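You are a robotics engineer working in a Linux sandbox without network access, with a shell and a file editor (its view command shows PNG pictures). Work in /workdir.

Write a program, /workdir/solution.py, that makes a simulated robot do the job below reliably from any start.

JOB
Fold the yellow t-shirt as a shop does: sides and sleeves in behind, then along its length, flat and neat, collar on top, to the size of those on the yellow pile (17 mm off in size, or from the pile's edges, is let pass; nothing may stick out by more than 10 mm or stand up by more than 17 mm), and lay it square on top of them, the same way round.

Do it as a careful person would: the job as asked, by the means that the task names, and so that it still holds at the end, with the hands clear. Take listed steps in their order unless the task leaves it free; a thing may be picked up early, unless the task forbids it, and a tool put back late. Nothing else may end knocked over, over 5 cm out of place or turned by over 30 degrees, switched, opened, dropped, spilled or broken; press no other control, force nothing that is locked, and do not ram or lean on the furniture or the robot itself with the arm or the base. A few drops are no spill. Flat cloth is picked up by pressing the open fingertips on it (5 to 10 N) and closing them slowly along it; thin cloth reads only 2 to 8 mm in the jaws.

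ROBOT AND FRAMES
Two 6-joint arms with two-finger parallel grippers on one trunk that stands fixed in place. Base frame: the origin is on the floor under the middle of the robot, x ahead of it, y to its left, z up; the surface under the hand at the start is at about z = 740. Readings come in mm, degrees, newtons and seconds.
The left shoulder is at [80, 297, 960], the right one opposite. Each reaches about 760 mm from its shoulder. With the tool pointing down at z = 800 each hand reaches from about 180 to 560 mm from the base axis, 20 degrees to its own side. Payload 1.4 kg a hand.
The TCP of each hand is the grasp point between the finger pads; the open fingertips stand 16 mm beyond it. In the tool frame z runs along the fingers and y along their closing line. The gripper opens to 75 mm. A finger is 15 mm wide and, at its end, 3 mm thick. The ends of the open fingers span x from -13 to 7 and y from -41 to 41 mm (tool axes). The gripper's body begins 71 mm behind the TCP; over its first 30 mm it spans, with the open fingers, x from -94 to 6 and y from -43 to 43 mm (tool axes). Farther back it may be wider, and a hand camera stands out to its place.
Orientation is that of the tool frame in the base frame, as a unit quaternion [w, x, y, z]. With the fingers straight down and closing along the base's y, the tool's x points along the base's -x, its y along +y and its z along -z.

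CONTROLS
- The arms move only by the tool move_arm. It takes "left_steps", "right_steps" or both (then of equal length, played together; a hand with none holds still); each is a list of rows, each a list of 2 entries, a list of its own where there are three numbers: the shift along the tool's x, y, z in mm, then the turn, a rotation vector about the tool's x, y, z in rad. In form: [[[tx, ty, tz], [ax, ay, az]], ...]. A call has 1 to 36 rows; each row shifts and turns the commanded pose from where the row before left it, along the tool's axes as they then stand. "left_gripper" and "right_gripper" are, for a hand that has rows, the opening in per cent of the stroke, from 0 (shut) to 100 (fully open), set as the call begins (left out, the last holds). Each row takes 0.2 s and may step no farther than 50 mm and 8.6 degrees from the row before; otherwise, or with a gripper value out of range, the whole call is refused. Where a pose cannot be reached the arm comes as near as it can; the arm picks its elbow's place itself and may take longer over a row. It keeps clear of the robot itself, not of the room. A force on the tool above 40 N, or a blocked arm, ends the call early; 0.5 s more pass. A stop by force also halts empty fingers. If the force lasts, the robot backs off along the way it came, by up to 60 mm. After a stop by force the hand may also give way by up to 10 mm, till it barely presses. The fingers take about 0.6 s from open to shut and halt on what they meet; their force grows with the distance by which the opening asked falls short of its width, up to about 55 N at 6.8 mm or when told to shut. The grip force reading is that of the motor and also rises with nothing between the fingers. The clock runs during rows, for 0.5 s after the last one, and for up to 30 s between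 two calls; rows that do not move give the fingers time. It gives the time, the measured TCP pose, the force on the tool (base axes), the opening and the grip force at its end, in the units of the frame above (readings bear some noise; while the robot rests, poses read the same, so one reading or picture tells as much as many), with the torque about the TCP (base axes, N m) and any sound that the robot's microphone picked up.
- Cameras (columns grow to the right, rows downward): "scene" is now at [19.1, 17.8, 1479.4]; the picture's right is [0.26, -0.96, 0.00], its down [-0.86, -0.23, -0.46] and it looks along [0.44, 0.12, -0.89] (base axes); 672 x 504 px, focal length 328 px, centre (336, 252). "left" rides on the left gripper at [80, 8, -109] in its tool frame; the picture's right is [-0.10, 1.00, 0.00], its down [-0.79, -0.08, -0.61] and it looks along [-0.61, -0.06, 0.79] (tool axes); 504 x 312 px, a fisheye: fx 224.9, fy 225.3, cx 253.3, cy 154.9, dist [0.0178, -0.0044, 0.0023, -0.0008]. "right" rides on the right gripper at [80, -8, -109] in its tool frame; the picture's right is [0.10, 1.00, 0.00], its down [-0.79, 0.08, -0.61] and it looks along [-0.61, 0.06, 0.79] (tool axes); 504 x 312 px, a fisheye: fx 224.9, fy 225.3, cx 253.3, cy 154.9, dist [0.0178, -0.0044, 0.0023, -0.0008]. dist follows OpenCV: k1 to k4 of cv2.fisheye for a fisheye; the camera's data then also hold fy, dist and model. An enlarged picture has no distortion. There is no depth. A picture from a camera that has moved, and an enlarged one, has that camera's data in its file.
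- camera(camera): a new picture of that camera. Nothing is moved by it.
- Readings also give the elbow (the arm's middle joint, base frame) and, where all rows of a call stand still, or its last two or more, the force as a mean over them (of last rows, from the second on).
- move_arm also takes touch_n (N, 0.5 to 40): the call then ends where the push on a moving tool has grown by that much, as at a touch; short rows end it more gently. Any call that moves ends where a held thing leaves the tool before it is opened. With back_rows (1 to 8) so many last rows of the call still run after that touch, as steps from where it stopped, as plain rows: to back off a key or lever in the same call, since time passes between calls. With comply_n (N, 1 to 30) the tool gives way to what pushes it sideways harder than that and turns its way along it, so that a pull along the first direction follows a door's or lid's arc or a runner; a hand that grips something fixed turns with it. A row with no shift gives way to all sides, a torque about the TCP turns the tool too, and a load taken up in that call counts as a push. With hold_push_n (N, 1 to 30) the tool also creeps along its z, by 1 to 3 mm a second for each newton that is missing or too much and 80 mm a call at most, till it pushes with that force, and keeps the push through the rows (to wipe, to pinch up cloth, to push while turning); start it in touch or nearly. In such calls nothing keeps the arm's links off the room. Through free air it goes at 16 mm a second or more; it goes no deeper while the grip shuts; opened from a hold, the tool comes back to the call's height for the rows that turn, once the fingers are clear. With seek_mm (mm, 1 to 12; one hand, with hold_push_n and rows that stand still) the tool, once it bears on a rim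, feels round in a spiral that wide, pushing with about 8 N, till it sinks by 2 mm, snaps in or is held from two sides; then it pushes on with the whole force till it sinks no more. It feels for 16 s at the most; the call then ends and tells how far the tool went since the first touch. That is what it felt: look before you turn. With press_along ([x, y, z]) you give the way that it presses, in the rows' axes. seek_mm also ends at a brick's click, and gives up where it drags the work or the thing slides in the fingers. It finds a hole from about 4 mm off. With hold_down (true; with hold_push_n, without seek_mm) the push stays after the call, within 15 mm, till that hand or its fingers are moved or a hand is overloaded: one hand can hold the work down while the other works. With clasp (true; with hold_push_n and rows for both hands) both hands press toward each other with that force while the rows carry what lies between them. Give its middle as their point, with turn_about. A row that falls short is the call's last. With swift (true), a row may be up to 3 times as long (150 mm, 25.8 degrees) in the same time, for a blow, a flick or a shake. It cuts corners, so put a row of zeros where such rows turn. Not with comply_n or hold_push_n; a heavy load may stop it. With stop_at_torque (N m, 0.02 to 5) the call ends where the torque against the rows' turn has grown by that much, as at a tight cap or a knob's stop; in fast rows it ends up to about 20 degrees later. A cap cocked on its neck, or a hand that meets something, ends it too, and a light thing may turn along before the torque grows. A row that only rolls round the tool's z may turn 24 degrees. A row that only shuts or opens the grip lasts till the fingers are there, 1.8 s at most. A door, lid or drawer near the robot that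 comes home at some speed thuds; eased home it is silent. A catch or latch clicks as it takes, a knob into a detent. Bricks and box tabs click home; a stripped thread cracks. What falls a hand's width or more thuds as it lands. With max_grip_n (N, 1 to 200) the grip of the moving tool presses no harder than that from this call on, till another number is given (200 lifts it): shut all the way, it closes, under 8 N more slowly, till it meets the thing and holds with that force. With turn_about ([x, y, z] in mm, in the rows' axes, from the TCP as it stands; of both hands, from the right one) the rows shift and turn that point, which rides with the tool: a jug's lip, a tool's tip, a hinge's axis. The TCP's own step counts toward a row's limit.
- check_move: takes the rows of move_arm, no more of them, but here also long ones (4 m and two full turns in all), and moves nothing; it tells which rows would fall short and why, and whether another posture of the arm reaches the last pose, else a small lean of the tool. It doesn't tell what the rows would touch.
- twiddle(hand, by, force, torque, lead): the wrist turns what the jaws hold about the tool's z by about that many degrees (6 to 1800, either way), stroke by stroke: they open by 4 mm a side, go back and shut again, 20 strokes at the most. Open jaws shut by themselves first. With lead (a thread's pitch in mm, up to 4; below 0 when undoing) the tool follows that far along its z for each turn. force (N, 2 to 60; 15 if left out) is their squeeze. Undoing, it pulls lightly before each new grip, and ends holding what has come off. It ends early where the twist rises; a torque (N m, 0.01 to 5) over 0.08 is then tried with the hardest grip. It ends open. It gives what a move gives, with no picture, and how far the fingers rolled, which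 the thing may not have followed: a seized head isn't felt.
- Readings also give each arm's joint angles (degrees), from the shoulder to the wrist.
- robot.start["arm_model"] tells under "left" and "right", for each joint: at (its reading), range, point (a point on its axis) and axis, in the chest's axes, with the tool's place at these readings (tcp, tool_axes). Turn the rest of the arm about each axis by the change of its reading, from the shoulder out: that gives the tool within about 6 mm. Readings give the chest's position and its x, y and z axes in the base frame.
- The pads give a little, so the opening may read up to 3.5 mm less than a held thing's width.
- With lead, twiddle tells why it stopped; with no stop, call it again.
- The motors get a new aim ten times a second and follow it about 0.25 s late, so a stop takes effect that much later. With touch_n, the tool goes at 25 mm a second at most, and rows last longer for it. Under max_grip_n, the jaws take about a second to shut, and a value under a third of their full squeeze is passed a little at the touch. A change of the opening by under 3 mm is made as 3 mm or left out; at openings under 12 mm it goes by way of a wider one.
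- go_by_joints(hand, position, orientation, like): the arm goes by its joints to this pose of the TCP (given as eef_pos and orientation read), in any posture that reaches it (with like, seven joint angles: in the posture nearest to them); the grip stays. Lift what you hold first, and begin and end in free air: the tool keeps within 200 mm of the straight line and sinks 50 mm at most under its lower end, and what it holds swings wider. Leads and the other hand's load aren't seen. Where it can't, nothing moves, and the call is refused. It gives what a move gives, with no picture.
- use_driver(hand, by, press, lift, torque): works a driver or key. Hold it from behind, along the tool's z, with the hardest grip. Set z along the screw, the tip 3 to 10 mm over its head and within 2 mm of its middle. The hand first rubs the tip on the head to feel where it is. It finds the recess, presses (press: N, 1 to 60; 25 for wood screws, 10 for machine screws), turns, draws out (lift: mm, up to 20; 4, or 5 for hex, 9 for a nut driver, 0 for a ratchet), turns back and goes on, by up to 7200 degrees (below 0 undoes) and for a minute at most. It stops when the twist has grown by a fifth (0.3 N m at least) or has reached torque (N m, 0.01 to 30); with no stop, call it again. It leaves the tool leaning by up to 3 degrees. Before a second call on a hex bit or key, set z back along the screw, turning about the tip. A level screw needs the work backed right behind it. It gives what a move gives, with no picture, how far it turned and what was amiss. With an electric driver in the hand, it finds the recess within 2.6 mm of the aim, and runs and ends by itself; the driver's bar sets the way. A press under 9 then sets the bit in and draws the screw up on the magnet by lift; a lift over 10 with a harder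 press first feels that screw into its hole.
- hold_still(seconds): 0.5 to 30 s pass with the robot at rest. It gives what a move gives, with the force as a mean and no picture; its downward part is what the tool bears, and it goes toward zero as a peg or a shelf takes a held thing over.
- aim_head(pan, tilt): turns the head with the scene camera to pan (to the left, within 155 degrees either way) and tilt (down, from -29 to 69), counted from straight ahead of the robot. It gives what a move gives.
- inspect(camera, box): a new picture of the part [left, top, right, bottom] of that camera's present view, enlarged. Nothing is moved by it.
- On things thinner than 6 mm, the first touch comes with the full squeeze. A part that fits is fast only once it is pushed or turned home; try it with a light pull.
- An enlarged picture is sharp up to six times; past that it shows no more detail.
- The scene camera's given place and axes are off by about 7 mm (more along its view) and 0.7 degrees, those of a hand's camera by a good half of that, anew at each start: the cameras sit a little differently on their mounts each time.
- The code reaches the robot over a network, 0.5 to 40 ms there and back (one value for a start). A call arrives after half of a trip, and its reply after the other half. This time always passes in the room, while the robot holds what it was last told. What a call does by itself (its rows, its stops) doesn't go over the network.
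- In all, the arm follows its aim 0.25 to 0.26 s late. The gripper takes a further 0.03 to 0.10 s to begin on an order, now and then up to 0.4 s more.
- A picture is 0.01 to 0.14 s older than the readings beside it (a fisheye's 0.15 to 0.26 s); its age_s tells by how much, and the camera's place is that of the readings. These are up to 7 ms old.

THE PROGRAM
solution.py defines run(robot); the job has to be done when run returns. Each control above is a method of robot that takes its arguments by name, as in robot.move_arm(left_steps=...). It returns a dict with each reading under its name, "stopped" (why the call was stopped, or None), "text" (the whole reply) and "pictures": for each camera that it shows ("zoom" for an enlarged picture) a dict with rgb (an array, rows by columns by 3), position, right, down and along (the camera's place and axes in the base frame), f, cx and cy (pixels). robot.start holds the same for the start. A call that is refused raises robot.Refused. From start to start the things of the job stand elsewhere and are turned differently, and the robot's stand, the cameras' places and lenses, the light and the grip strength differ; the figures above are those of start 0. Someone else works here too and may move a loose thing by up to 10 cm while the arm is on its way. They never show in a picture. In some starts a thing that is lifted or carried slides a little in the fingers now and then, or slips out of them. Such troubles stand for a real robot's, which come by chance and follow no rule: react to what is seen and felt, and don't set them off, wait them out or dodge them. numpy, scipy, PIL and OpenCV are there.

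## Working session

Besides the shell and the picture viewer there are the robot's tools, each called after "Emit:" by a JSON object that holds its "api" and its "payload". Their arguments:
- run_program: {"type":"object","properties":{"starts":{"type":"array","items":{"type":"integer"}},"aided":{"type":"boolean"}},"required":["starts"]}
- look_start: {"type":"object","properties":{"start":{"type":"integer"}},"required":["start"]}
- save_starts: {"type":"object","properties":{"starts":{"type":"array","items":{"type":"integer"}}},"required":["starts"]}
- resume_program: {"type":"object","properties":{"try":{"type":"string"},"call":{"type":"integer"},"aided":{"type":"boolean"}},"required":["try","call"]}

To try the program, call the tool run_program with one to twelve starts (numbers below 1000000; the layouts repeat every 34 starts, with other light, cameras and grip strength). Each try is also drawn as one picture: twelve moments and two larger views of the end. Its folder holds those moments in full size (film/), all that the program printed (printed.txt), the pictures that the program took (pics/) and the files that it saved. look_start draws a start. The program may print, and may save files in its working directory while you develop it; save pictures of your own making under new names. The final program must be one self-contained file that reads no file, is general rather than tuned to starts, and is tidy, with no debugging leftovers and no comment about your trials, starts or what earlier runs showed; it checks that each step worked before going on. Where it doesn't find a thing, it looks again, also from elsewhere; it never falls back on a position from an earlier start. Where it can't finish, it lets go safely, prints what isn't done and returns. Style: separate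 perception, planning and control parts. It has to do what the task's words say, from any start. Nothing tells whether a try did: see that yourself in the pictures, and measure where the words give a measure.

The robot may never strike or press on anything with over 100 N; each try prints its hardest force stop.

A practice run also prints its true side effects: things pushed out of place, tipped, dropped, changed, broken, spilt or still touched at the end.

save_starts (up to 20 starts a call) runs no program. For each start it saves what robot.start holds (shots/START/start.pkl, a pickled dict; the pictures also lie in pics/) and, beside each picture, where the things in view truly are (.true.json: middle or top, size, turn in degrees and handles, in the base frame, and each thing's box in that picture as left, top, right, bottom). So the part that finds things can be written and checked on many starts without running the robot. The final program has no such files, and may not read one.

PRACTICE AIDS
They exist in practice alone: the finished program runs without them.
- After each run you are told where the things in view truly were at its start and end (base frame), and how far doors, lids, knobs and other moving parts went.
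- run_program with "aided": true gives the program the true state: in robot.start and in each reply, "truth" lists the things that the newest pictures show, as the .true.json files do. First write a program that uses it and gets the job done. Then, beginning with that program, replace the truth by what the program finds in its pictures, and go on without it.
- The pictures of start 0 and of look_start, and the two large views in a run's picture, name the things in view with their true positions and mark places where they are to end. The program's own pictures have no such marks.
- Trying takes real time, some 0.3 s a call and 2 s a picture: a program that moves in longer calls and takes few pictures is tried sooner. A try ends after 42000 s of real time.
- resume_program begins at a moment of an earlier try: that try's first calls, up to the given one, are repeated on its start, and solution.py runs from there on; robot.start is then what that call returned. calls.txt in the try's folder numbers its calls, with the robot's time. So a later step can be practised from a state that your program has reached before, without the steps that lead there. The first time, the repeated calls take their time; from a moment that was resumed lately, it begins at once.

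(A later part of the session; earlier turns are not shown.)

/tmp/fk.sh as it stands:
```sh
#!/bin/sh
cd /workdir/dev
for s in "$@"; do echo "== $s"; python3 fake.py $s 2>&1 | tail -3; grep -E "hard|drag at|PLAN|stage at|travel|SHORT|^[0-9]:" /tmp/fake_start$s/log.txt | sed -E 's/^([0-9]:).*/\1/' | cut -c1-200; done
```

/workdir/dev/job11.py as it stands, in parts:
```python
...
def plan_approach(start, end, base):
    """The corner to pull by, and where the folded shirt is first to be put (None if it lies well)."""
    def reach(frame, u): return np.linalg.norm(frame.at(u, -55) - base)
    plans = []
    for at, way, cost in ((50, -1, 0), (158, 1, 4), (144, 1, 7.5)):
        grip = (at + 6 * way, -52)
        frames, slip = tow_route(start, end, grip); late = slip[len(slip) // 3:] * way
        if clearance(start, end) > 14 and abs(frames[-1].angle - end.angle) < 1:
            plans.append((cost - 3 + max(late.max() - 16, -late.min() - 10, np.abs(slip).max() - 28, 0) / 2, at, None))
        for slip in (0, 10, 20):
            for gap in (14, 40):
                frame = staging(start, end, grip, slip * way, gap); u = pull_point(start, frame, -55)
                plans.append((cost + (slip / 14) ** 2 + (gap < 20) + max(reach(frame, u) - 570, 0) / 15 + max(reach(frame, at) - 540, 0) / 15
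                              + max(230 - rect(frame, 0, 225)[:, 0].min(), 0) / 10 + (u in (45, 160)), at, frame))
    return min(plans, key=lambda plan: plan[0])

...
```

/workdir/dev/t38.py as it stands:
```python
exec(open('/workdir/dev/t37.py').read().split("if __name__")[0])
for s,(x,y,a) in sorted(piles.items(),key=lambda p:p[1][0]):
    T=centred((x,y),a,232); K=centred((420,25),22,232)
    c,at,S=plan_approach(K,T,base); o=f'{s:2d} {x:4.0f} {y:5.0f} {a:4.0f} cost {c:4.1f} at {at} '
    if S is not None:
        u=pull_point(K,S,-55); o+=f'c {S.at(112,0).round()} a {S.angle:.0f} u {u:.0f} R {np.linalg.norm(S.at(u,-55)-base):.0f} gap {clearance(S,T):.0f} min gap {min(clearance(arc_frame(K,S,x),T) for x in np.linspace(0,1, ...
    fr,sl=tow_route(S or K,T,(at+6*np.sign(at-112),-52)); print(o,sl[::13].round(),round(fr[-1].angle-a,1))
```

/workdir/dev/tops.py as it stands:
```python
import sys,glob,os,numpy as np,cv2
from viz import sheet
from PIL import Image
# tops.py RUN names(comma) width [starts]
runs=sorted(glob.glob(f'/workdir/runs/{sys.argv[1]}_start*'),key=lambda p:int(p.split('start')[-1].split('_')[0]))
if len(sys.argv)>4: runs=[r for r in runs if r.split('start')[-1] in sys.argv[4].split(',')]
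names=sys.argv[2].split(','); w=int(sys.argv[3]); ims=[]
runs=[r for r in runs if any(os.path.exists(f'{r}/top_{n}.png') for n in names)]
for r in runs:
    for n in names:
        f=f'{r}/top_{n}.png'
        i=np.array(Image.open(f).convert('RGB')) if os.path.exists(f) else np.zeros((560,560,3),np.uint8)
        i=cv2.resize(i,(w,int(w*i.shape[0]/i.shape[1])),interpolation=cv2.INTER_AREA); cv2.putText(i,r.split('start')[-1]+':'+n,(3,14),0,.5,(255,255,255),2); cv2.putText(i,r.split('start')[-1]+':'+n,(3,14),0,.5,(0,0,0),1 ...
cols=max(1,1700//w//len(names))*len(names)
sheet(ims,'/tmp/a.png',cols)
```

```bash
cd /workdir/dev; sed -i 's/((50, -1, 0), (158, 1, 4)/((50, -1, 0), (70, -1, 3), (158, 1, 4)/' job11.py; ./mk.sh per2.py per3.py job11.py p19.py; python3 t38.py | cut -c1-120 | grep -v "at 50 c.*cost  0"; /tmp/fk.sh 696 590 637 651| cut -c1-220
```

```text
14  275  -351    3 cost  0.0 at 50 c [ 526. -134.] a 3 u 147 R 516 gap 43 min gap 43 [-0.  0.  0.  0.] 0.0
26  308  -332   14 cost  0.0 at 50 c [513. -71.] a 14 u 148 R 534 gap 43 min gap 43 [-0.  0.  0.  0.] 0.0
 7  309  -401  -27 cost  1.2 at 50 c [ 605. -344.] a -27 u 159 R 574 gap 16 min gap 16 [-0. -0.  0. -0.] -0.0
21  310  -425  -20 cost  0.5 at 50 c [ 601. -301.] a 0 u 137 R 569 gap 44 min gap 36 [-12. -10. -10.  -9.] 0.0
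28  313  -513    6 cost  0.0 at 50 c [ 552. -283.] a 6 u 127 R 514 gap 43 min gap 43 [ 0.  0. -0. -0.] 0.0
10  317  -292   30 cost -1.7 at 50  [ 31.   7.  -4. -10.] -0.0
13  319  -362   -2 cost  0.5 at 50 c [ 588. -168.] a -2 u 159 R 578 gap 43 min gap 43 [ 0.  0. -0. -0.] 0.0
33  321  -425  -24 cost  1.6 at 50 c [ 603. -331.] a -5 u 139 R 572 gap 26 min gap 17 [-12. -10. -10.  -9.] 0.0
 6  324  -461   28 cost  0.0 at 50 c [ 460. -158.] a 28 u 97 R 422 gap 43 min gap 43 [0. 0. 0. 0.] 0.0
22  328  -383    3 cost  0.0 at 50 c [ 579. -166.] a 3 u 151 R 567 gap 43 min gap 43 [-0.  0. -0.  0.] 0.0
29  337  -453   -1 cost  0.3 at 50 c [ 603. -254.] a -1 u 144 R 574 gap 43 min gap 43 [-0.  0.  0. -0.] 0.0
25  354  -352  -14 cost  3.2 at 50 c [ 604. -184.] a 26 u 128 R 587 gap 41 min gap 25 [-23. -20. -19. -18.] 0.0
15  363  -464   18 cost  0.0 at 50 c [ 549. -189.] a 18 u 126 R 523 gap 43 min gap 43 [ 0.  0. -0.  0.] -0.0
23  363  -329    2 cost  2.0 at 50 c [557. -99.] a 42 u 116 R 561 gap 41 min gap 21 [-23. -20. -19. -18.] 0.0
31  364  -472   26 cost  0.0 at 50 c [ 510. -174.] a 26 u 111 R 480 gap 43 min gap 43 [ 0. -0. -0.  0.] 0.0
12  365  -348  -20 cost  4.9 at 50 c [ 631. -207.] a 20 u 135 R 613 gap 41 min gap 20 [-23. -20. -19. -18.] 0.0
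 0  367  -370   20 cost  0.0 at 50 c [544. -89.] a 20 u 142 R 557 gap 43 min gap 43 [ 0. -0. -0. -0.] 0.0
 9  368  -305   12 cost  1.7 at 50 c [549. -45.] a 32 u 142 R 588 gap 44 min gap 24 [-12. -10. -10.  -9.] 0.0
 3  370  -378    6 cost  0.6 at 50 c [ 577. -139.] a 26 u 131 R 571 gap 44 min gap 34 [-12. -10. -10.  -9.] 0.0
 5  370  -526  -18 cost  4.7 at 50 c [ 615. -394.] a 19 u 118 R 595 gap 18 min gap 14 [-23. -20. -19. -18.] 0.0
17  371  -486   28 cost  0.0 at 50 c [ 507. -183.] a 28 u 108 R 474 gap 43 min gap 43 [0. 0. 0. 0.] -0.0
 1  373  -417    1 cost  1.2 at 50 c [ 600. -197.] a 21 u 131 R 580 gap 44 min gap 36 [-12. -10. -10.  -9.] 0.0
19  380  -452  -28 cost  7.7 at 70 c [ 641. -358.] a -28 u 160 R 611 gap 17 min gap 17 [-0. -0.  0.  0.] -0.0
 8  395  -349    0 cost  3.8 at 50 c [ 597. -126.] a 40 u 122 R 596 gap 41 min gap 23 [-23. -20. -19. -18.] 0.0
18  396  -285    4 cost  6.2 at 70 c [567. -67.] a 4 u 160 R 588 gap 17 min gap 17 [0. 0. 0. 0.] -0.0
 2  404  -302  -13 cost  7.9 at 70 c [ 631. -143.] a -13 u 160 R 613 gap 17 min gap 17 [0. 0. 0. 0.] -0.0
27  406  -446    0 cost  3.0 at 50 c [ 608. -223.] a 40 u 112 R 584 gap 41 min gap 32 [-23. -20. -19. -18.] 0.0
11  409  -442  -17 cost  8.4 at 70 c [ 647. -300.] a -17 u 160 R 620 gap 17 min gap 17 [ 0. -0. -0.  0.] -0.0
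 4  422  -376   16 cost  1.9 at 50 c [ 577. -123.] a 35 u 124 R 576 gap 26 min gap 17 [-12. -10. -10.  -9.] 0.0
32  452  -307  -12 cost 10.0 at 144 c [344. -74.] a -12 u 105 R 317 gap 17 min gap 17 [-0. -0.  0.  0.] 0.0
16  479  -476   14 cost  5.0 at 70 c [ 610. -231.] a 14 u 134 R 585 gap 17 min gap 17 [-0.  0.  0.  0.] 0.0
30  484  -344  -20 cost  6.0 at 158 c [358. -80.] a -20 u 125 R 334 gap 17 min gap 17 [-0. -0.  0.  0.] 0.0
20  526  -349  -16 cost  4.0 at 158 c [365. -64.] a -16 u 126 R 352 gap 41 min gap 41 [-0. -0.  0.  0.] -0.0
24  532  -420  -20 cost  4.0 at 158 c [ 391. -124.] a -20 u 133 R 352 gap 41 min gap 41 [-0.  0. -0. -0.] 0.0
== 696
t 164.99999999999991
0:
1:
2:
3:
5:
PLAN cost 4.8 at 70 (array([ 608.7, -231.6]), 14)
  stage at 133 got 114 span 310 turn -5 to [ 500.  -258.7] 14.0
  hard goal miss 20 gap 521 r [ 636. -334.  836.] q [ -7.  66.  34.  57.  74. -18.]
7:
  drag at 70 grip [ 42.5 -56.5] span 291 turn -0 slip [ 35.3  16.1   2.   -8.  -14.6] end 2.0 T [ 365.5 -504.3] 14.0 clamp [-0.7  8.8]
== 590
t 172.3999999999999
0:
1:
2:
3:
5:
PLAN cost 4.8 at 50 (array([ 629.8, -207.1]), 20)
  stage at 134 got 115 span 307 turn 0 to [ 524.3 -244.9] 19.7
  hard goal miss 21 gap 519 r [ 653. -261.  756.] q [  0.  75.  34.  47.  75. -16.]
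  hard goal miss 34 gap 520 r [ 669. -306.  836.] q [ -3.  66.  34.  49.  76. -19.]
7:
  drag at 50 grip [ 20.1 -55.1] span 330 turn -40 slip [ -5.  -12.4 -18.8 -23.8 -26.4] end 2.0 T [ 255.1 -308. ] -20.0 clamp [-0.9 11.6]
== 637
t 159.89999999999992
0:
1:
2:
3:
5:
PLAN cost 3.0 at 50 (array([ 602.6, -184.2]), 26)
  stage at 127 got 108 span 273 turn 6 to [ 501.7 -232.8] 25.7
  hard goal miss 25 gap 519 r [ 645. -281.  836.] q [ -1.  66.  34.  55.  76. -23.]
7:
  drag at 50 grip [ 24.1 -54.8] span 328 turn -40 slip [ -7.9 -13.7 -18.8 -22.7 -24.8] end 2.0 T [ 240.5 -323.7] -14.0 clamp [-0.6  9.2]
== 651
t 170.89999999999992
0:
1:
2:
3:
5:
PLAN cost 4.6 at 50 (array([ 613.7, -393.5]), 19)
  stage at 117 got 98 span 456 turn -1 to [ 507.6 -429.4] 18.7
  hard goal miss 21 gap 525 r [ 619. -453.  756.] q [-17.  74.  34.  52.  77. -33.]
  hard goal miss 38 gap 526 r [ 635. -498.  836.] q [-20.  66.  34.  51.  80. -34.]
7:
  drag at 50 grip [ 18.8 -49.2] span 305 turn -37 slip [ -2.9 -11.3 -18.5 -24.3 -27.5] end 2.0 T [ 258.7 -489.8] -18.0 clamp [-1.2 20.5]
```

Emit:
{"api": "run_program", "payload": {"starts": [462,508,534,551,590,637,651,696,731,751,804,844], "aided": true}}

```text
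start 462: the program ran to its end; ended at 224 s after 156 calls; force stops 0; side effects: none; picture: runs/026_start462/film.png
truly, at the start (base frame, mm): yellow t-shirt middle [522.0, 41.0, 742.0], its own corners (two of the hem, then the upper outer ends) [[256.0, 145.0, 742.0], [339.0, -178.0, 742.0], [695.0, -176.0, 743.0], [571.0, 313.0, 743.0]], the middle of its top edge [719.0, 91.0, 742.0], 100% lying open; folded yellow t-shirt middle [526.0, -349.0, 771.0], turned -106.0 degrees; folded yellow t-shirt middle [536.0, -349.0, 750.0], turned -109.0 degrees
truly, at the end (base frame, mm): yellow t-shirt middle [502.0, -347.0, 796.0], its own corners (two of the hem, then the upper outer ends) [[573.0, -331.0, 788.0], [563.0, -400.0, 789.0], [563.0, -317.0, 809.0], [540.0, -287.0, 796.0]], the middle of its top edge [612.0, -381.0, 783.0], 28% lying open

start 508: the program ran to its end; ended at 209 s after 144 calls; force stops 0; side effects: none; picture: runs/026_start508/film.png
truly, at the start (base frame, mm): yellow t-shirt middle [504.0, 61.0, 742.0], its own corners (two of the hem, then the upper outer ends) [[228.0, 133.0, 742.0], [348.0, -177.0, 742.0], [702.0, -133.0, 743.0], [520.0, 338.0, 743.0]], the middle of its top edge [693.0, 135.0, 742.0], 100% lying open; folded yellow t-shirt middle [452.0, -307.0, 771.0], turned -102.0 degrees; folded yellow t-shirt middle [462.0, -308.0, 750.0], turned -104.0 degrees
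truly, at the end (base frame, mm): yellow t-shirt middle [438.0, -320.0, 796.0], its own corners (two of the hem, then the upper outer ends) [[504.0, -319.0, 790.0], [484.0, -368.0, 791.0], [506.0, -294.0, 800.0], [436.0, -277.0, 790.0]], the middle of its top edge [552.0, -358.0, 783.0], 27% lying open

start 534: the program ran to its end; ended at 210 s after 152 calls; force stops 0; side effects: none; picture: runs/026_start534/film.png
truly, at the start (base frame, mm): yellow t-shirt middle [518.0, 116.0, 742.0], its own corners (two of the hem, then the upper outer ends) [[264.0, 245.0, 742.0], [314.0, -84.0, 742.0], [670.0, -116.0, 743.0], [593.0, 383.0, 743.0]], the middle of its top edge [719.0, 147.0, 742.0], 100% lying open; folded yellow t-shirt middle [535.0, -418.0, 771.0], turned -115.0 degrees; folded yellow t-shirt middle [544.0, -414.0, 750.0], turned -118.0 degrees
truly, at the end (base frame, mm): yellow t-shirt middle [513.0, -412.0, 794.0], its own corners (two of the hem, then the upper outer ends) [[594.0, -408.0, 792.0], [565.0, -479.0, 791.0], [575.0, -379.0, 810.0], [568.0, -378.0, 790.0]], the middle of its top edge [620.0, -463.0, 784.0], 29% lying open

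start 551: the program ran to its end; ended at 203 s after 147 calls; force stops 0; side effects: paw tee is still touched; picture: runs/026_start551/film.png
truly, at the start (base frame, mm): yellow t-shirt middle [435.0, -7.0, 742.0], its own corners (two of the hem, then the upper outer ends) [[192.0, 143.0, 742.0], [216.0, -190.0, 742.0], [568.0, -250.0, 743.0], [531.0, 253.0, 743.0]], the middle of its top edge [637.0, 8.0, 742.0], 100% lying open; folded yellow t-shirt middle [309.0, -401.0, 771.0], turned -117.0 degrees; folded yellow t-shirt middle [317.0, -397.0, 750.0], turned -120.0 degrees
truly, at the end (base frame, mm): yellow t-shirt middle [287.0, -403.0, 794.0], its own corners (two of the hem, then the upper outer ends) [[355.0, -399.0, 792.0], [294.0, -435.0, 793.0], [378.0, -401.0, 796.0], [293.0, -375.0, 786.0]], the middle of its top edge [411.0, -464.0, 780.0], 30% lying open; folded yellow t-shirt middle [308.0, -401.0, 771.0], turned -117.0 degrees; folded yellow t-shirt middle [317.0, -397.0, 750.0], turned -120.0 degrees

start 590: the program ran to its end; ended at 225 s after 152 calls; force stops 0; side effects: none; picture: runs/026_start590/film.png
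truly, at the start (base frame, mm): yellow t-shirt middle [458.0, 92.0, 742.0], its own corners (two of the hem, then the upper outer ends) [[180.0, 159.0, 742.0], [306.0, -150.0, 742.0], [659.0, -99.0, 743.0], [469.0, 368.0, 743.0]], the middle of its top edge [646.0, 168.0, 742.0], 100% lying open; folded yellow t-shirt middle [366.0, -348.0, 771.0], turned -110.0 degrees; folded yellow t-shirt middle [375.0, -345.0, 750.0], turned -113.0 degrees
truly, at the end (base frame, mm): yellow t-shirt middle [357.0, -344.0, 794.0], its own corners (two of the hem, then the upper outer ends) [[430.0, -344.0, 790.0], [406.0, -394.0, 793.0], [429.0, -317.0, 797.0], [405.0, -349.0, 789.0]], the middle of its top edge [466.0, -400.0, 783.0], 29% lying open; folded yellow t-shirt middle [366.0, -348.0, 771.0], turned -110.0 degrees; folded yellow t-shirt middle [375.0, -345.0, 750.0], turned -113.0 degrees

start 637: the program ran to its end; ended at 200 s after 141 calls; force stops 0; side effects: none; picture: runs/026_start637/film.png
truly, at the start (base frame, mm): yellow t-shirt middle [446.0, -9.0, 742.0], its own corners (two of the hem, then the upper outer ends) [[224.0, 169.0, 742.0], [206.0, -163.0, 742.0], [547.0, -267.0, 743.0], [574.0, 237.0, 743.0]], the middle of its top edge [649.0, -20.0, 742.0], 100% lying open; folded yellow t-shirt middle [354.0, -352.0, 771.0], turned -104.0 degrees; folded yellow t-shirt middle [364.0, -353.0, 750.0], turned -106.0 degrees
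truly, at the end (base frame, mm): yellow t-shirt middle [345.0, -351.0, 794.0], its own corners (two of the hem, then the upper outer ends) [[452.0, -323.0, 792.0], [397.0, -403.0, 787.0], [410.0, -325.0, 801.0], [379.0, -301.0, 791.0]], the middle of its top edge [458.0, -387.0, 783.0], 29% lying open; folded yellow t-shirt middle [354.0, -352.0, 771.0], turned -104.0 degrees; folded yellow t-shirt middle [364.0, -353.0, 750.0], turned -106.0 degrees

start 651: the program ran to its end; ended at 233 s after 166 calls; force stops 0; side effects: none; picture: runs/026_start651/film.png
truly, at the start (base frame, mm): yellow t-shirt middle [453.0, -51.0, 742.0], its own corners (two of the hem, then the upper outer ends) [[182.0, 38.0, 742.0], [282.0, -280.0, 742.0], [637.0, -257.0, 742.0], [486.0, 224.0, 743.0]], the middle of its top edge [646.0, 10.0, 742.0], 100% lying open; folded yellow t-shirt middle [370.0, -526.0, 771.0], turned -108.0 degrees; folded yellow t-shirt middle [379.0, -524.0, 750.0], turned -110.0 degrees
truly, at the end (base frame, mm): yellow t-shirt middle [351.0, -585.0, 794.0], its own corners (two of the hem, then the upper outer ends) [[447.0, -617.0, 793.0], [445.0, -642.0, 790.0], [339.0, -631.0, 791.0], [438.0, -547.0, 793.0]], the middle of its top edge [410.0, -663.0, 798.0], 27% lying open; folded yellow t-shirt middle [369.0, -555.0, 771.0], turned -122.0 degrees; folded yellow t-shirt middle [376.0, -526.0, 750.0], turned -111.0 degrees

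start 696: the program ran to its end; ended at 218 s after 153 calls; force stops 0; side effects: none; picture: runs/026_start696/film.png
truly, at the start (base frame, mm): yellow t-shirt middle [495.0, -30.0, 742.0], its own corners (two of the hem, then the upper outer ends) [[218.0, 41.0, 742.0], [340.0, -269.0, 742.0], [694.0, -223.0, 743.0], [509.0, 247.0, 743.0]], the middle of its top edge [684.0, 44.0, 742.0], 100% lying open; folded yellow t-shirt middle [478.0, -476.0, 771.0], turned -76.0 degrees; folded yellow t-shirt middle [488.0, -463.0, 750.0], turned -78.0 degrees
truly, at the end (base frame, mm): yellow t-shirt middle [464.0, -479.0, 794.0], its own corners (two of the hem, then the upper outer ends) [[535.0, -419.0, 791.0], [527.0, -492.0, 792.0], [504.0, -416.0, 801.0], [501.0, -490.0, 789.0]], the middle of its top edge [586.0, -472.0, 783.0], 28% lying open; folded yellow t-shirt middle [478.0, -476.0, 771.0], turned -76.0 degrees

start 731: the program ran to its end; ended at 217 s after 157 calls; force stops 0; side effects: none; picture: runs/026_start731/film.png
truly, at the start (base frame, mm): yellow t-shirt middle [470.0, -78.0, 742.0], its own corners (two of the hem, then the upper outer ends) [[292.0, 145.0, 742.0], [202.0, -176.0, 742.0], [513.0, -352.0, 743.0], [648.0, 135.0, 743.0]], the middle of its top edge [665.0, -132.0, 742.0], 100% lying open; folded yellow t-shirt middle [371.0, -486.0, 771.0], turned -62.0 degrees; folded yellow t-shirt middle [377.0, -481.0, 750.0], turned -65.0 degrees
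truly, at the end (base frame, mm): yellow t-shirt middle [351.0, -496.0, 795.0], its own corners (two of the hem, then the upper outer ends) [[395.0, -434.0, 791.0], [412.0, -483.0, 793.0], [371.0, -433.0, 807.0], [382.0, -477.0, 787.0]], the middle of its top edge [464.0, -449.0, 784.0], 30% lying open; folded yellow t-shirt middle [371.0, -486.0, 771.0], turned -62.0 degrees; folded yellow t-shirt middle [377.0, -481.0, 750.0], turned -65.0 degrees

start 751: the program ran to its end; ended at 205 s after 150 calls; force stops 0; side effects: none; picture: runs/026_start751/film.png
truly, at the start (base frame, mm): yellow t-shirt middle [474.0, -21.0, 742.0], its own corners (two of the hem, then the upper outer ends) [[215.0, 98.0, 742.0], [279.0, -229.0, 742.0], [635.0, -246.0, 743.0], [538.0, 249.0, 743.0]], the middle of its top edge [673.0, 18.0, 742.0], 100% lying open; folded yellow t-shirt middle [370.0, -378.0, 771.0], turned -84.0 degrees; folded yellow t-shirt middle [382.0, -369.0, 750.0], turned -86.0 degrees
truly, at the end (base frame, mm): yellow t-shirt middle [367.0, -390.0, 796.0], its own corners (two of the hem, then the upper outer ends) [[453.0, -372.0, 791.0], [425.0, -428.0, 798.0], [415.0, -336.0, 802.0], [412.0, -352.0, 791.0]], the middle of its top edge [483.0, -413.0, 783.0], 26% lying open; folded yellow t-shirt middle [370.0, -378.0, 771.0], turned -84.0 degrees; folded yellow t-shirt middle [382.0, -369.0, 750.0], turned -86.0 degrees

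start 804: the program ran to its end; ended at 226 s after 153 calls; force stops 0; side effects: none; picture: runs/026_start804/film.png
truly, at the start (base frame, mm): yellow t-shirt middle [527.0, 98.0, 742.0], its own corners (two of the hem, then the upper outer ends) [[245.0, 144.0, 742.0], [393.0, -154.0, 742.0], [741.0, -77.0, 743.0], [517.0, 375.0, 743.0]], the middle of its top edge [708.0, 188.0, 742.0], 100% lying open; folded yellow t-shirt middle [328.0, -383.0, 771.0], turned -87.0 degrees; folded yellow t-shirt middle [339.0, -378.0, 750.0], turned -90.0 degrees
truly, at the end (base frame, mm): yellow t-shirt middle [316.0, -382.0, 797.0], its own corners (two of the hem, then the upper outer ends) [[381.0, -373.0, 787.0], [378.0, -436.0, 786.0], [363.0, -340.0, 806.0], [349.0, -385.0, 788.0]], the middle of its top edge [441.0, -407.0, 783.0], 28% lying open; folded yellow t-shirt middle [328.0, -383.0, 771.0], turned -87.0 degrees; folded yellow t-shirt middle [339.0, -378.0, 750.0], turned -90.0 degrees

start 844: the program ran to its end; ended at 199 s after 146 calls; force stops 0; side effects: none; picture: runs/026_start844/film.png
truly, at the start (base frame, mm): yellow t-shirt middle [469.0, -29.0, 742.0], its own corners (two of the hem, then the upper outer ends) [[192.0, 40.0, 742.0], [316.0, -269.0, 742.0], [668.0, -220.0, 743.0], [482.0, 248.0, 743.0]], the middle of its top edge [657.0, 47.0, 742.0], 100% lying open; folded yellow t-shirt middle [313.0, -513.0, 771.0], turned -84.0 degrees; folded yellow t-shirt middle [325.0, -504.0, 750.0], turned -86.0 degrees
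truly, at the end (base frame, mm): yellow t-shirt middle [297.0, -521.0, 796.0], its own corners (two of the hem, then the upper outer ends) [[368.0, -480.0, 791.0], [339.0, -534.0, 789.0], [350.0, -465.0, 803.0], [332.0, -481.0, 792.0]], the middle of its top edge [421.0, -516.0, 783.0], 29% lying open; folded yellow t-shirt middle [309.0, -520.0, 771.0], turned -83.0 degrees; folded yellow t-shirt middle [325.0, -505.0, 750.0], turned -86.0 degrees
```

```bash
cd /workdir/dev; python3 tops.py 026 3,l,5,6 140; for s in 462 508 534 551 590 637 651 696 731 751 804 844; do echo "== $s"; grep -E "MISSED|STOP|SHORT|PLAN|drag at|TRUE ERROR|PRINT [def]|PRINT end|^[57]:" ../runs/026_start$s/log.txt | sed -E 's/left \[.*end ([0-9]+) .*/end \1/' | cut -c1-190; done
```

```text
== 462
5: at [312.5 -10.1] 21.6 shift [11.5  5.3] -0.8 end 234
PLAN cost 4.3 at 158 (array([361.6, -56.7]), -17)
7: at [254.9 -19.2] -16.0 shift [-1.   5.5] 0.6 end 230
  drag at 158 grip [155.4 -61.1] span 332 turn -1 slip [-3.2 -2.  -1.3 -0.8 -0.4] end -2.0 T [ 410.8 -311.2] -16.6 clamp [-0.8 10.4]
  PRINT d [-15.1   3.6] -1.7 score 0.79 grip in it [160.1 -58.3] planned 0.0
  TRUE ERROR [-12.1  19.6] 16.2
  PRINT e [-15.2 -13.2] -11.0 score 0.81 grip in it [164.5 -58.2] planned 0.0
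  TRUE ERROR [-9.1  1.1] 7.4
  PRINT f [-13.5 -17.3] -13.3 score 0.81 grip in it [165.2 -56.9] planned 0.0
  TRUE ERROR [-6.6 -3.3] 4.9
  TRUE ERROR [-6.4 -1.8] 5.4
  PRINT end [-14.7 -13.2] -7.9 score 0.82
== 508
5: at [323.7   7.3] 24.3 shift [24.  12.1] -1.6 end 229
PLAN cost 11.4 at 144 (array([329.8, -80.8]), -12)
7: at [219.8 -54.7] -11.2 shift [-1.   3.6] 0.3 end 229
  drag at 144 grip [142.8 -58.5] span 259 turn -0 slip [-1.1 -1.3 -1.5 -1.6 -1.7] end -2.0 T [ 326.4 -290.2] -11.5 clamp [-0.9 10. ]
  PRINT d [-12.1  -6. ] -3.4 score 0.64 grip in it [143.4 -44.8] planned 0.0
  TRUE ERROR [-10.8  13.9] 7.0
  PRINT e [ -5.2 -13.1] -8.3 score 0.64 grip in it [144.  -46.4] planned 0.0
  TRUE ERROR [-10.4  13.2] 5.6
  PRINT f [  5.2 -29.7] -13.2 score 0.65 grip in it [143.9 -46.8] planned 0.0
  TRUE ERROR [-8.2 14.4] 5.1
  TRUE ERROR [-7.7 13.5] 4.1
  PRINT end [  5.1 -25.3] -6.4 score 0.68
== 534
5: at [310.4 -42.9] 25.7 shift [15.  -6.2] 4.2 end 238
PLAN cost 4.0 at 158 (array([ 405.7, -112.2]), -25)
7: at [293.5 -71.3] -20.1 shift [ -7. -10.] 4.7 end 234
  drag at 158 grip [151.7 -67.1] span 339 turn -5 slip [ 21.1   6.7  -3.1  -9.8 -13.9] end -2.0 T [ 417.9 -371.1] -24.8 clamp [-0.9 10.1]
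  PRINT d [-12.6   6.5] 5.6 score 0.91 grip in it [153.4 -69.4] planned 0.0
  TRUE ERROR [-7.1 18.5] 8.4
  PRINT e [-17.2  -9.7] -5.0 score 0.90 grip in it [156.8 -66.4] planned 0.0
  TRUE ERROR [-8.6  2.6] 0.9
  PRINT f [-10.4 -13. ] -1.1 score 0.87 grip in it [153.6 -68.5] planned 0.0
  TRUE ERROR [-3.4 -1.6] 2.2
  TRUE ERROR [-3.9 -1.6] 2.0
  PRINT end [-12.8 -11.9] -1.7 score 0.88
== 551
5: at [343.8   1.8] 27.5 shift [44.   0.1] 1.3 end 252
PLAN cost 0.0 at 50 (array([ 608. , -342.3]), -27)
7: at [ 508.1 -276.4] -25.7 shift [-7.  12.8] 1.6 end 252
  drag at 50 grip [ 33.4 -64.6] span 342 turn -2 slip [15.2  6.1  0.2 -3.7 -6.1] end 2.0 T [ 178.5 -350. ] -27.2 clamp [-1.2 10.6]
  PRINT d [14.1  2.7] 1.2 score 0.95 grip in it [ 23.1 -63.4] planned 0.0
  TRUE ERROR [14.  -3.6] 0.4
  PRINT e [ 7.6 -0.6] -1.1 score 0.95 grip in it [ 22.4 -63.3] planned 0.0
  TRUE ERROR [ 8.  -7.3] -1.2
  SHORT ['right'] row 1 (row 1: the arm would meet the robot's body; short by 5.0 mm and 1.0 degrees)
  STOP stopped in row 3 (right hand): the force on the tool changed by as much as was asked; the commanded pose now lies on the row's line, as far along as the tool got
  PRINT f [ 2.2 -2.6] -3.8 score 0.95 grip in it [ 27.1 -58.9] planned 0.0
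  TRUE ERROR [  6.8 -15.2] -6.3
  TRUE ERROR [  7.2 -15.2] -6.2
  PRINT end [ 1.9 -2.6] -4.0 score 0.94
== 590
5: at [312.7  -7.3] 19.1 shift [14.   3.8] 0.7 end 229
PLAN cost 4.5 at 50 (array([ 625.1, -203.6]), 19)
7: at [ 528.  -219.8] 14.4 shift [15.  16.8] -4.9 end 227
  drag at 50 grip [ 37.  -65.7] span 333 turn -35 slip [-13.6 -14.8 -15.9 -16.8 -17.3] end 2.0 T [ 250.6 -302.2] -20.4 clamp [-0.9 15.2]
  PRINT d [ 8.9 -2.9] 2.4 score 0.85 grip in it [ 35.6 -57. ] planned 0.0
  TRUE ERROR [12.4 -1.9] -1.4
  PRINT e [-2.4 -7.7] 0.4 score 0.88 grip in it [ 33.6 -58.3] planned 0.0
  TRUE ERROR [ 2.6 -7.2] -2.6
  PRINT f [-1.4 -6.2] -0.5 score 0.89 grip in it [ 38.7 -54.9] planned 0.0
  TRUE ERROR [ 2.5 -7. ] -2.5
  TRUE ERROR [ 2.5 -7. ] -2.5
  PRINT end [-2.2 -7.4] 0.8 score 0.87
== 637
5: at [288.2  14.1] 27.4 shift [12.  12.4] -1.2 end 230
PLAN cost 4.2 at 50 (array([ 618.4, -179.1]), 26)
7: at [ 515.3 -214.1] 22.8 shift [ 4.  13.3] -3.0 end 229
  drag at 50 grip [ 41.5 -77.4] span 324 turn -37 slip [-38.  -26.2 -18.  -12.5  -8.8] end 2.0 T [ 257.  -319.4] -13.9 clamp [-1.6 14.5]
  PRINT d [ 6.6 -0.6] 7.5 score 0.86 grip in it [ 37.  -63.8] planned 0.0
  TRUE ERROR [13.8 -1.2] -0.8
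  PRINT e [-4.9 -7.6] 4.8 score 0.88 grip in it [ 35.2 -60.8] planned 0.0
  TRUE ERROR [ 2.  -5.4] -2.0
  PRINT f [-3.7 -6.7] 5.7 score 0.90 grip in it [ 36.3 -59.3] planned 0.0
  TRUE ERROR [ 3.6 -7.9] -3.0
  TRUE ERROR [ 4.1 -7.4] -3.0
  PRINT end [-3.4 -6.2] 4.1 score 0.91
== 651
  MISSED ['right']
  MISSED ['right']
5: at [301.4  11.9] 21.0 shift [1.  7.8] -3.4 end 222
PLAN cost 4.8 at 50 (array([ 637.8, -402.2]), 1)
7: at [ 531.4 -382.3] 0.4 shift [ 6.  21.6] -0.5 end 218
  drag at 50 grip [ 43.4 -79.9] span 311 turn -18 slip [-11.2  -9.5  -8.3  -7.6  -7. ] end 2.0 T [ 263.5 -489.4] -17.7 clamp [ 0.2 22.3]
  PRINT d [29.2  2.2] -0.4 score 0.88 grip in it [ 41.9 -72.3] planned 0.0
  TRUE ERROR [36.8 12.7] 1.7
  PRINT e [20.4 -7.7] -4.5 score 0.87 grip in it [ 42.9 -74.5] planned 0.0
  TRUE ERROR [27.5  6.4] -0.2
  PRINT f [ -2.7 -22.1] -6.5 score 0.86 grip in it [ 40.9 -71.6] planned 0.0
  TRUE ERROR [ 8.8 -5. ] -2.9
  TRUE ERROR [ 22.1 -21.6] 4.5
  PRINT end [-25.  -35.7] 9.7 score 0.77
== 696
  MISSED ['left']
5: at [315.5  -0.8] 25.4 shift [18.   3.7] -0.5 end 231
PLAN cost 2.7 at 50 (array([ 595.6, -194.5]), 54)
7: at [ 518.6 -264.7] 50.8 shift [ 9.9 21.3] -3.4 end 222
  drag at 50 grip [ 36.2 -71. ] span 328 turn -36 slip [-20.3 -18.3 -17.1 -16.4 -15.9] end 2.0 T [ 347.7 -488.5] 14.4 clamp [-13.2  27.4]
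  PRINT d [1.2 2.2] 3.2 score 0.96 grip in it [ 40.8 -67.8] planned 0.0
  TRUE ERROR [10.4  0.5] 0.3
  PRINT e [-4.3 -0.4] 1.5 score 0.96 grip in it [ 42.2 -68. ] planned 0.0
  TRUE ERROR [ 6.1 -2.5] -0.9
  PRINT f [-9.1 -1.6] 0.4 score 0.96 grip in it [ 41.3 -63.9] planned 0.0
  TRUE ERROR [ 0.7 -4.2] -2.7
  TRUE ERROR [-0.8 -4.2] -3.4
  PRINT end [-8.9 -1.4] -1.9 score 0.96
== 731
5: at [309.5  -7.1] 19.8 shift [13.   7.2] -0.9 end 235
PLAN cost 0.0 at 50 (array([ 501.3, -202.8]), 28)
7: at [ 405.3 -241.7] 26.5 shift [ 9.  10.8] -1.6 end 234
  drag at 50 grip [ 43.1 -65.2] span 353 turn 2 slip [-21.   -7.3   1.7   7.6  11.1] end 2.0 T [ 263.7 -560.2] 28.1 clamp [-0.5 11.7]
  PRINT d [14.1 15.9] 6.8 score 0.92 grip in it [ 30.3 -69. ] planned 0.0
  TRUE ERROR [12.1 17.4] 7.6
  PRINT e [2.  7.2] 0.2 score 0.92 grip in it [ 32.3 -70.3] planned 0.0
  TRUE ERROR [0.7 8.7] 2.2
  PRINT f [-4.9 -4.9] 1.1 score 0.92 grip in it [ 32.6 -69.5] planned 0.0
  TRUE ERROR [-6.9 -2.9] 2.8
  TRUE ERROR [-8.3 -3.6] 2.5
  PRINT end [-5.1 -3.7] -0.3 score 0.93
== 751
5: at [312.3  23.1] 25.0 shift [20.   9.4] -0.1 end 230
PLAN cost 0.5 at 50 (array([ 575. , -139.7]), 26)
7: at [ 482.5 -182.7] 30.0 shift [10.   1.5] 4.2 end 228
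  drag at 50 grip [ 39.4 -66.2] span 337 turn -24 slip [-16.6 -13.  -10.7  -9.2  -8.2] end 2.0 T [ 252.  -389.1] 5.7 clamp [-1.1 10.5]
  PRINT d [ 23.8 -16.7] -3.7 score 0.93 grip in it [ 29.2 -53.8] planned 0.0
  TRUE ERROR [ 29.8 -15.4] -9.6
  PRINT e [ 12.5 -21.2] -0.7 score 0.93 grip in it [ 28.8 -46.2] planned 0.0
  TRUE ERROR [ 17.5 -20.7] -7.8
  PRINT f [  0. -23.] -12.9 score 0.71 grip in it [ 38.8 -45.8] planned 0.0
  TRUE ERROR [  5.9 -18.7] -13.4
  TRUE ERROR [  4.9 -18.2] -12.9
  PRINT end [  4.  -18.5] -6.6 score 0.83
== 804
5: at [336.8 -26.4] 26.5 shift [22.  -3.6] 2.0 end 216
PLAN cost 0.2 at 50 (array([ 589.3, -169.7]), 2)
7: at [ 483.2 -170.7] 5.1 shift [6.  2.3] 3.3 end 221
  drag at 50 grip [ 38.1 -65.1] span 347 turn -3 slip [-2.4 -1.3 -0.6 -0.1  0.2] end 2.0 T [ 215.2 -385. ] 1.8 clamp [-1.4 10. ]
  PRINT d [18.   3.6] 10.0 score 0.85 grip in it [ 16.9 -49.3] planned 0.0
  TRUE ERROR [26.6  2.3] -3.7
  PRINT e [ 1.6 -7.6] 7.4 score 0.84 grip in it [ 16.9 -47.5] planned 0.0
  TRUE ERROR [ 9.6 -9.6] -6.2
  PRINT f [-1.2 -9.3] 8.1 score 0.84 grip in it [ 19.9 -47.5] planned 0.0
  TRUE ERROR [  5.  -12.9] -5.3
  TRUE ERROR [  5.  -12.6] -5.2
  PRINT end [-0.5 -8.5] 7.3 score 0.87
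== 844
5: at [311.3   5.5] 27.2 shift [20.   8.3] -0.2 end 235
PLAN cost 0.0 at 50 (array([ 542.6, -280.3]), 6)
7: at [ 432.7 -287. ] 8.6 shift [2.  5.5] 2.3 end 229
  drag at 50 grip [ 38.1 -60.1] span 340 turn -2 slip [ 1.4  0.5 -0.1 -0.5 -0.8] end 2.0 T [ 192.3 -524. ] 6.4 clamp [-0.9 11. ]
  PRINT d [13.8  3.9] 5.0 score 0.81 grip in it [ 31.  -54.9] planned 0.0
  TRUE ERROR [20.7 13.1] -1.4
  PRINT e [ -4.4 -10. ] 6.7 score 0.82 grip in it [ 27.8 -53.6] planned 0.0
  TRUE ERROR [ 2.4 -4. ] -1.4
  PRINT f [-7.2 -7.8] 6.6 score 0.81 grip in it [ 27.1 -51.3] planned 0.0
  TRUE ERROR [-0.3 -5.3] -2.3
  TRUE ERROR [ 0.1 -4.6] -2.5
  PRINT end [-4.5 -8.9] 5.8 score 0.81
```

View /tmp/a.png

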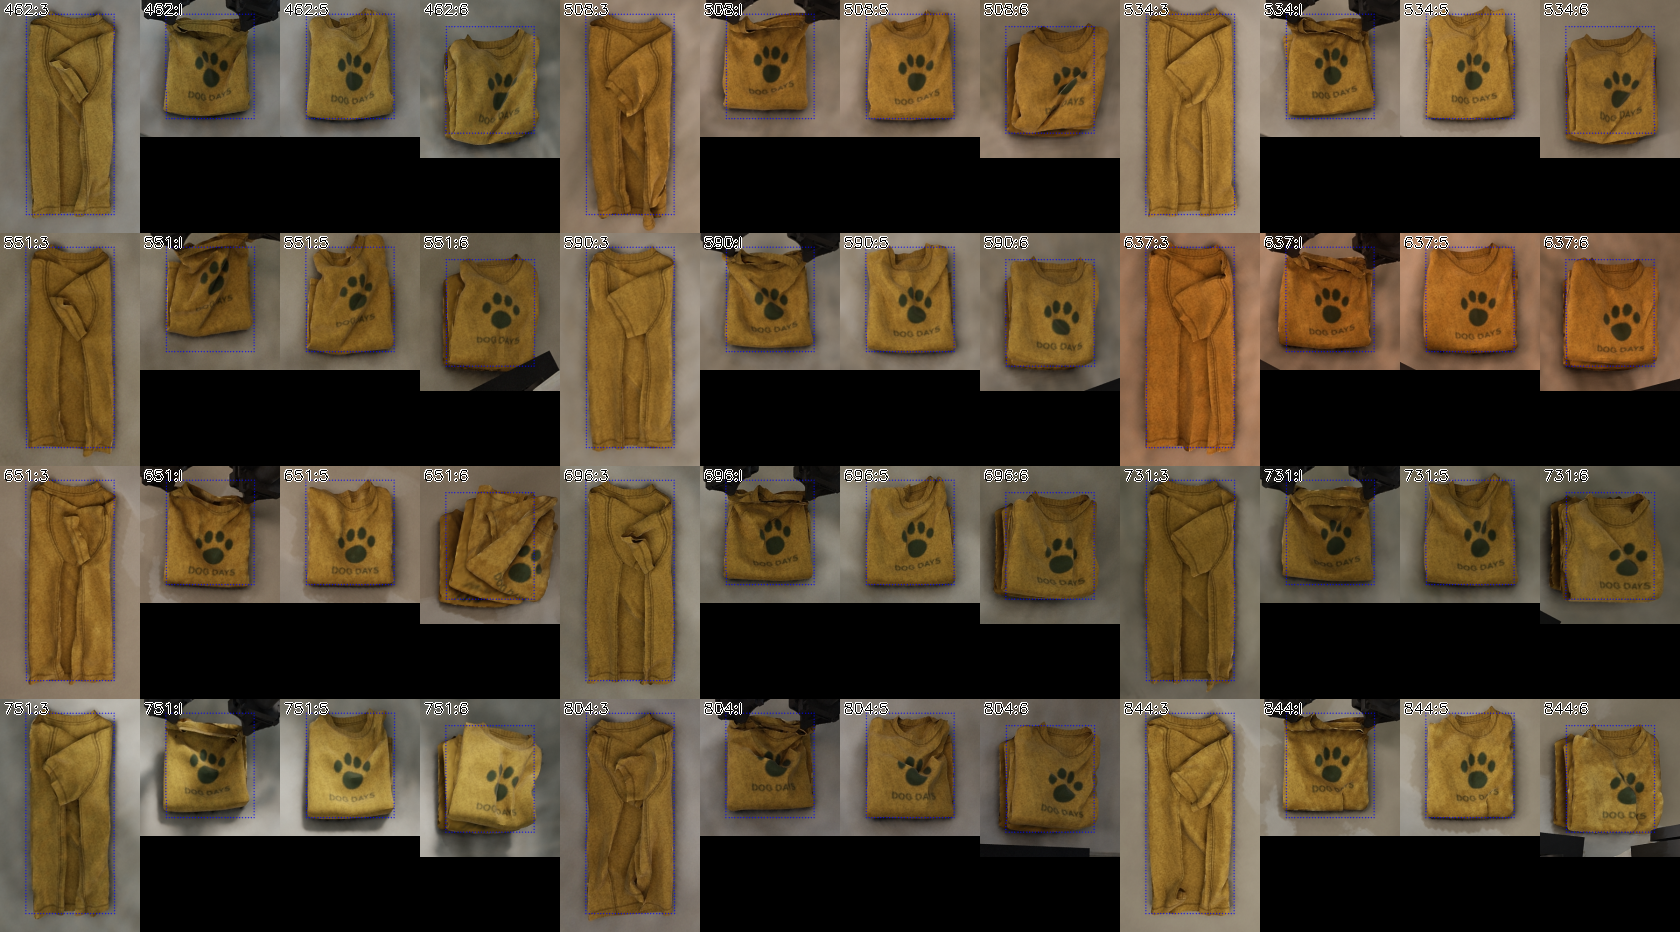

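```bash
cd /workdir/dev; python3 tops.py 026 5,7,d,6 210 462,508,534,551,590,637; cp /tmp/a.png /tmp/b.png; python3 tops.py 026 5,7,d,6 210 651,696,731,751,804,844; python3 t39.py 026 | grep -vE "stage at|drag at|hard|  b top" | cut -c1-150
```

```text
== start462
  pile [ 526. -349.  -16.] seen [-8.  3.] -0.6 moved [ 1. -2. -1.]
  5 top 784 shift [11.5  5.3] -0.8 end 234 [ 20. -99.] [233. -82.] [215.  78.] [13. 89.]
  7 top 783 shift [-1.   5.5] 0.6 end 230 [ 27. -99.] [228. -88.] [220.  80.] [17. 90.]
  d top 837 tip [ 21. -53.] 791 [-85. -93.] [ 90. -63.] [ 53. 117.] [-143.   84.] [785. 786. 791. 794.]
== start508
  pile [ 452. -307.  -12.] seen [-14.  -9.] 0.5 moved [ 13. -35.  -6.]
  5 top 779 shift [24.  12.1] -1.6 end 229 [ 26. -92.] [249. -82.] [224.  86.] [18. 86.]
  7 top 783 shift [-1.   3.6] 0.3 end 229 [ 25. -79.] [237. -81.] [219.  94.] [13. 92.]
  d top 834 tip [  3. -61.] 794 [-98. -84.] [ 95. -83.] [61. 98.] [-130.   87.] [792. 791. 791. 800.]
== start534
  pile [ 535. -418.  -25.] seen [-11.  -7.] 0.2 moved [ 0. -2.  1.]
  5 top 779 shift [15.  -6.2] 4.2 end 238 [ 20. -89.] [248. -73.] [230.  82.] [21. 93.]
  7 top 782 shift [ -7. -10.] 4.7 end 234 [ 17. -78.] [236. -72.] [227.  95.] [ 18. 105.]
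  d top 827 tip [ 22. -66.] 799 [-101.  -90.] [ 92. -64.] [ 69. 110.] [-131.   93.] [794. 783. 792. 791.]
== start551
  pile [ 309. -401.  -27.] seen [-15. -14.] -0.2 moved [-1.  0.  0.]
  5 top 783 shift [44.   0.1] 1.3 end 252 [ 26. -87.] [272. -69.] [229.  80.] [21. 93.]
  7 top 785 shift [-7.  12.8] 1.6 end 252 [ 23. -73.] [267. -62.] [249.  79.] [ 22. 106.]
  d top 831 tip [-101.  -77.] 797 [-102.  -88.] [127. -87.] [119.  77.] [-108.   84.] [816. 761. 785. 804.]
    SHORT ['right'] row 1 (row 1: the arm would meet the robot's body; short by 5.0 mm and 1.0 degrees)
    STOP stopped in row 3 (right hand): the force on the tool changed by as much as was asked; the commanded pose now lies on the row'
== start590
  pile [ 366. -348.  -20.] seen [-13.   3.] -0.4 moved [0. 0. 0.]
  5 top 785 shift [14.   3.8] 0.7 end 229 [ 12. -99.] [233. -79.] [211.  92.] [12. 89.]
  7 top 786 shift [15.  16.8] -4.9 end 227 [  22. -103.] [231. -93.] [215.  93.] [15. 85.]
  d top 835 tip [-78. -60.] 798 [-94. -73.] [106. -98.] [110.  90.] [-93.  93.] [811. 773. 802. 794.]
== start637
  pile [ 354. -352.  -14.] seen [11.  8.] 0.1 moved [0. 0. 0.]
  5 top 777 shift [12.  12.4] -1.2 end 230 [ -7. -93.] [208. -90.] [198.  89.] [ -1. 102.]
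  7 top 777 shift [ 4.  13.3] -3.0 end 229 [ -5. -93.] [202. -96.] [198.  90.] [ -1. 101.]
  d top 826 tip [-49. -66.] 799 [-90. -95.] [108. -95.] [108.  89.] [-92.  97.] [807. 785. 805. 799.]
== start651
  pile [ 370. -526.  -18.] seen [-6.  2.] 0.3 moved [ -1. -29. -14.]
  5 top 782 shift [1.  7.8] -3.4 end 222 [  5. -96.] [206. -84.] [199.  85.] [ 6. 87.]
  7 top 781 shift [ 6.  21.6] -0.5 end 218 [ 10. -97.] [204. -93.] [204.  87.] [10. 87.]
  d top 826 tip [-42. -67.] 784 [-53. -79.] [123. -81.] [121. 118.] [-61.  96.] [784. 771. 764. 791.]
== start696
  pile [ 478. -476.   14.] seen [-20.  20.] 0.4 moved [0. 0. 0.]
  5 top 786 shift [18.   3.7] -0.5 end 231 [  19. -110.] [247. -83.] [206.  70.] [17. 82.]
  7 top 786 shift [ 9.9 21.3] -3.4 end 222 [  11. -118.] [ 225. -112.] [204.  55.] [15. 74.]
  d top 829 tip [-83. -50.] 794 [-94. -76.] [112. -88.] [99. 84.] [-98.  98.] [815. 783. 803. 796.]
== start731
  pile [ 371. -486.   28.] seen [-15. -15.] 0.1 moved [0. 0. 0.]
  5 top 786 shift [13.   7.2] -0.9 end 235 [ 15. -92.] [237. -67.] [212. 100.] [ 19. 106.]
  7 top 783 shift [ 9.  10.8] -1.6 end 234 [ 27. -92.] [236. -69.] [211. 104.] [ 16. 105.]
  d top 826 tip [-76. -78.] 794 [-89. -76.] [119. -57.] [ 95. 116.] [-109.  100.] [810. 783. 809. 793.]
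== start751
  pile [ 370. -378.    6.] seen [-6.  1.] -0.3 moved [0. 0. 0.]
  5 top 777 shift [20.   9.4] -0.1 end 230 [ 19. -94.] [228. -79.] [214.  82.] [ 7. 89.]
  7 top 779 shift [10.   1.5] 4.2 end 228 [ 15. -87.] [225. -90.] [218.  81.] [13. 95.]
  d top 825 tip [-69. -64.] 793 [-86. -74.] [ 107. -119.] [140.  57.] [-63.  89.] [796. 769. 790. 790.]
== start804
  pile [ 328. -383.    3.] seen [-4.  2.] -1.2 moved [0. 0. 0.]
  5 top 790 shift [22.  -3.6] 2.0 end 216 [  4. -93.] [208. -74.] [210.  89.] [ 2. 99.]
  7 top 784 shift [6.  2.3] 3.3 end 221 [ 15. -97.] [208. -80.] [213.  84.] [ 4. 96.]
  d top 826 tip [-69. -58.] 794 [-82. -75.] [111. -91.] [126.  81.] [-77. 106.] [803. 785. 792. 803.]
== start844
  pile [ 313. -513.    6.] seen [-9.  2.] 0.4 moved [-4. -7.  1.]
  5 top 777 shift [20.   8.3] -0.2 end 235 [ 11. -85.] [234. -89.] [212.  88.] [10. 94.]
  7 top 783 shift [2.  5.5] 2.3 end 229 [ 14. -84.] [227. -95.] [215.  88.] [11. 95.]
  d top 829 tip [-71. -56.] 793 [-92. -78.] [117. -87.] [108.  92.] [-95.  99.] [800. 776. 801. 791.]
```

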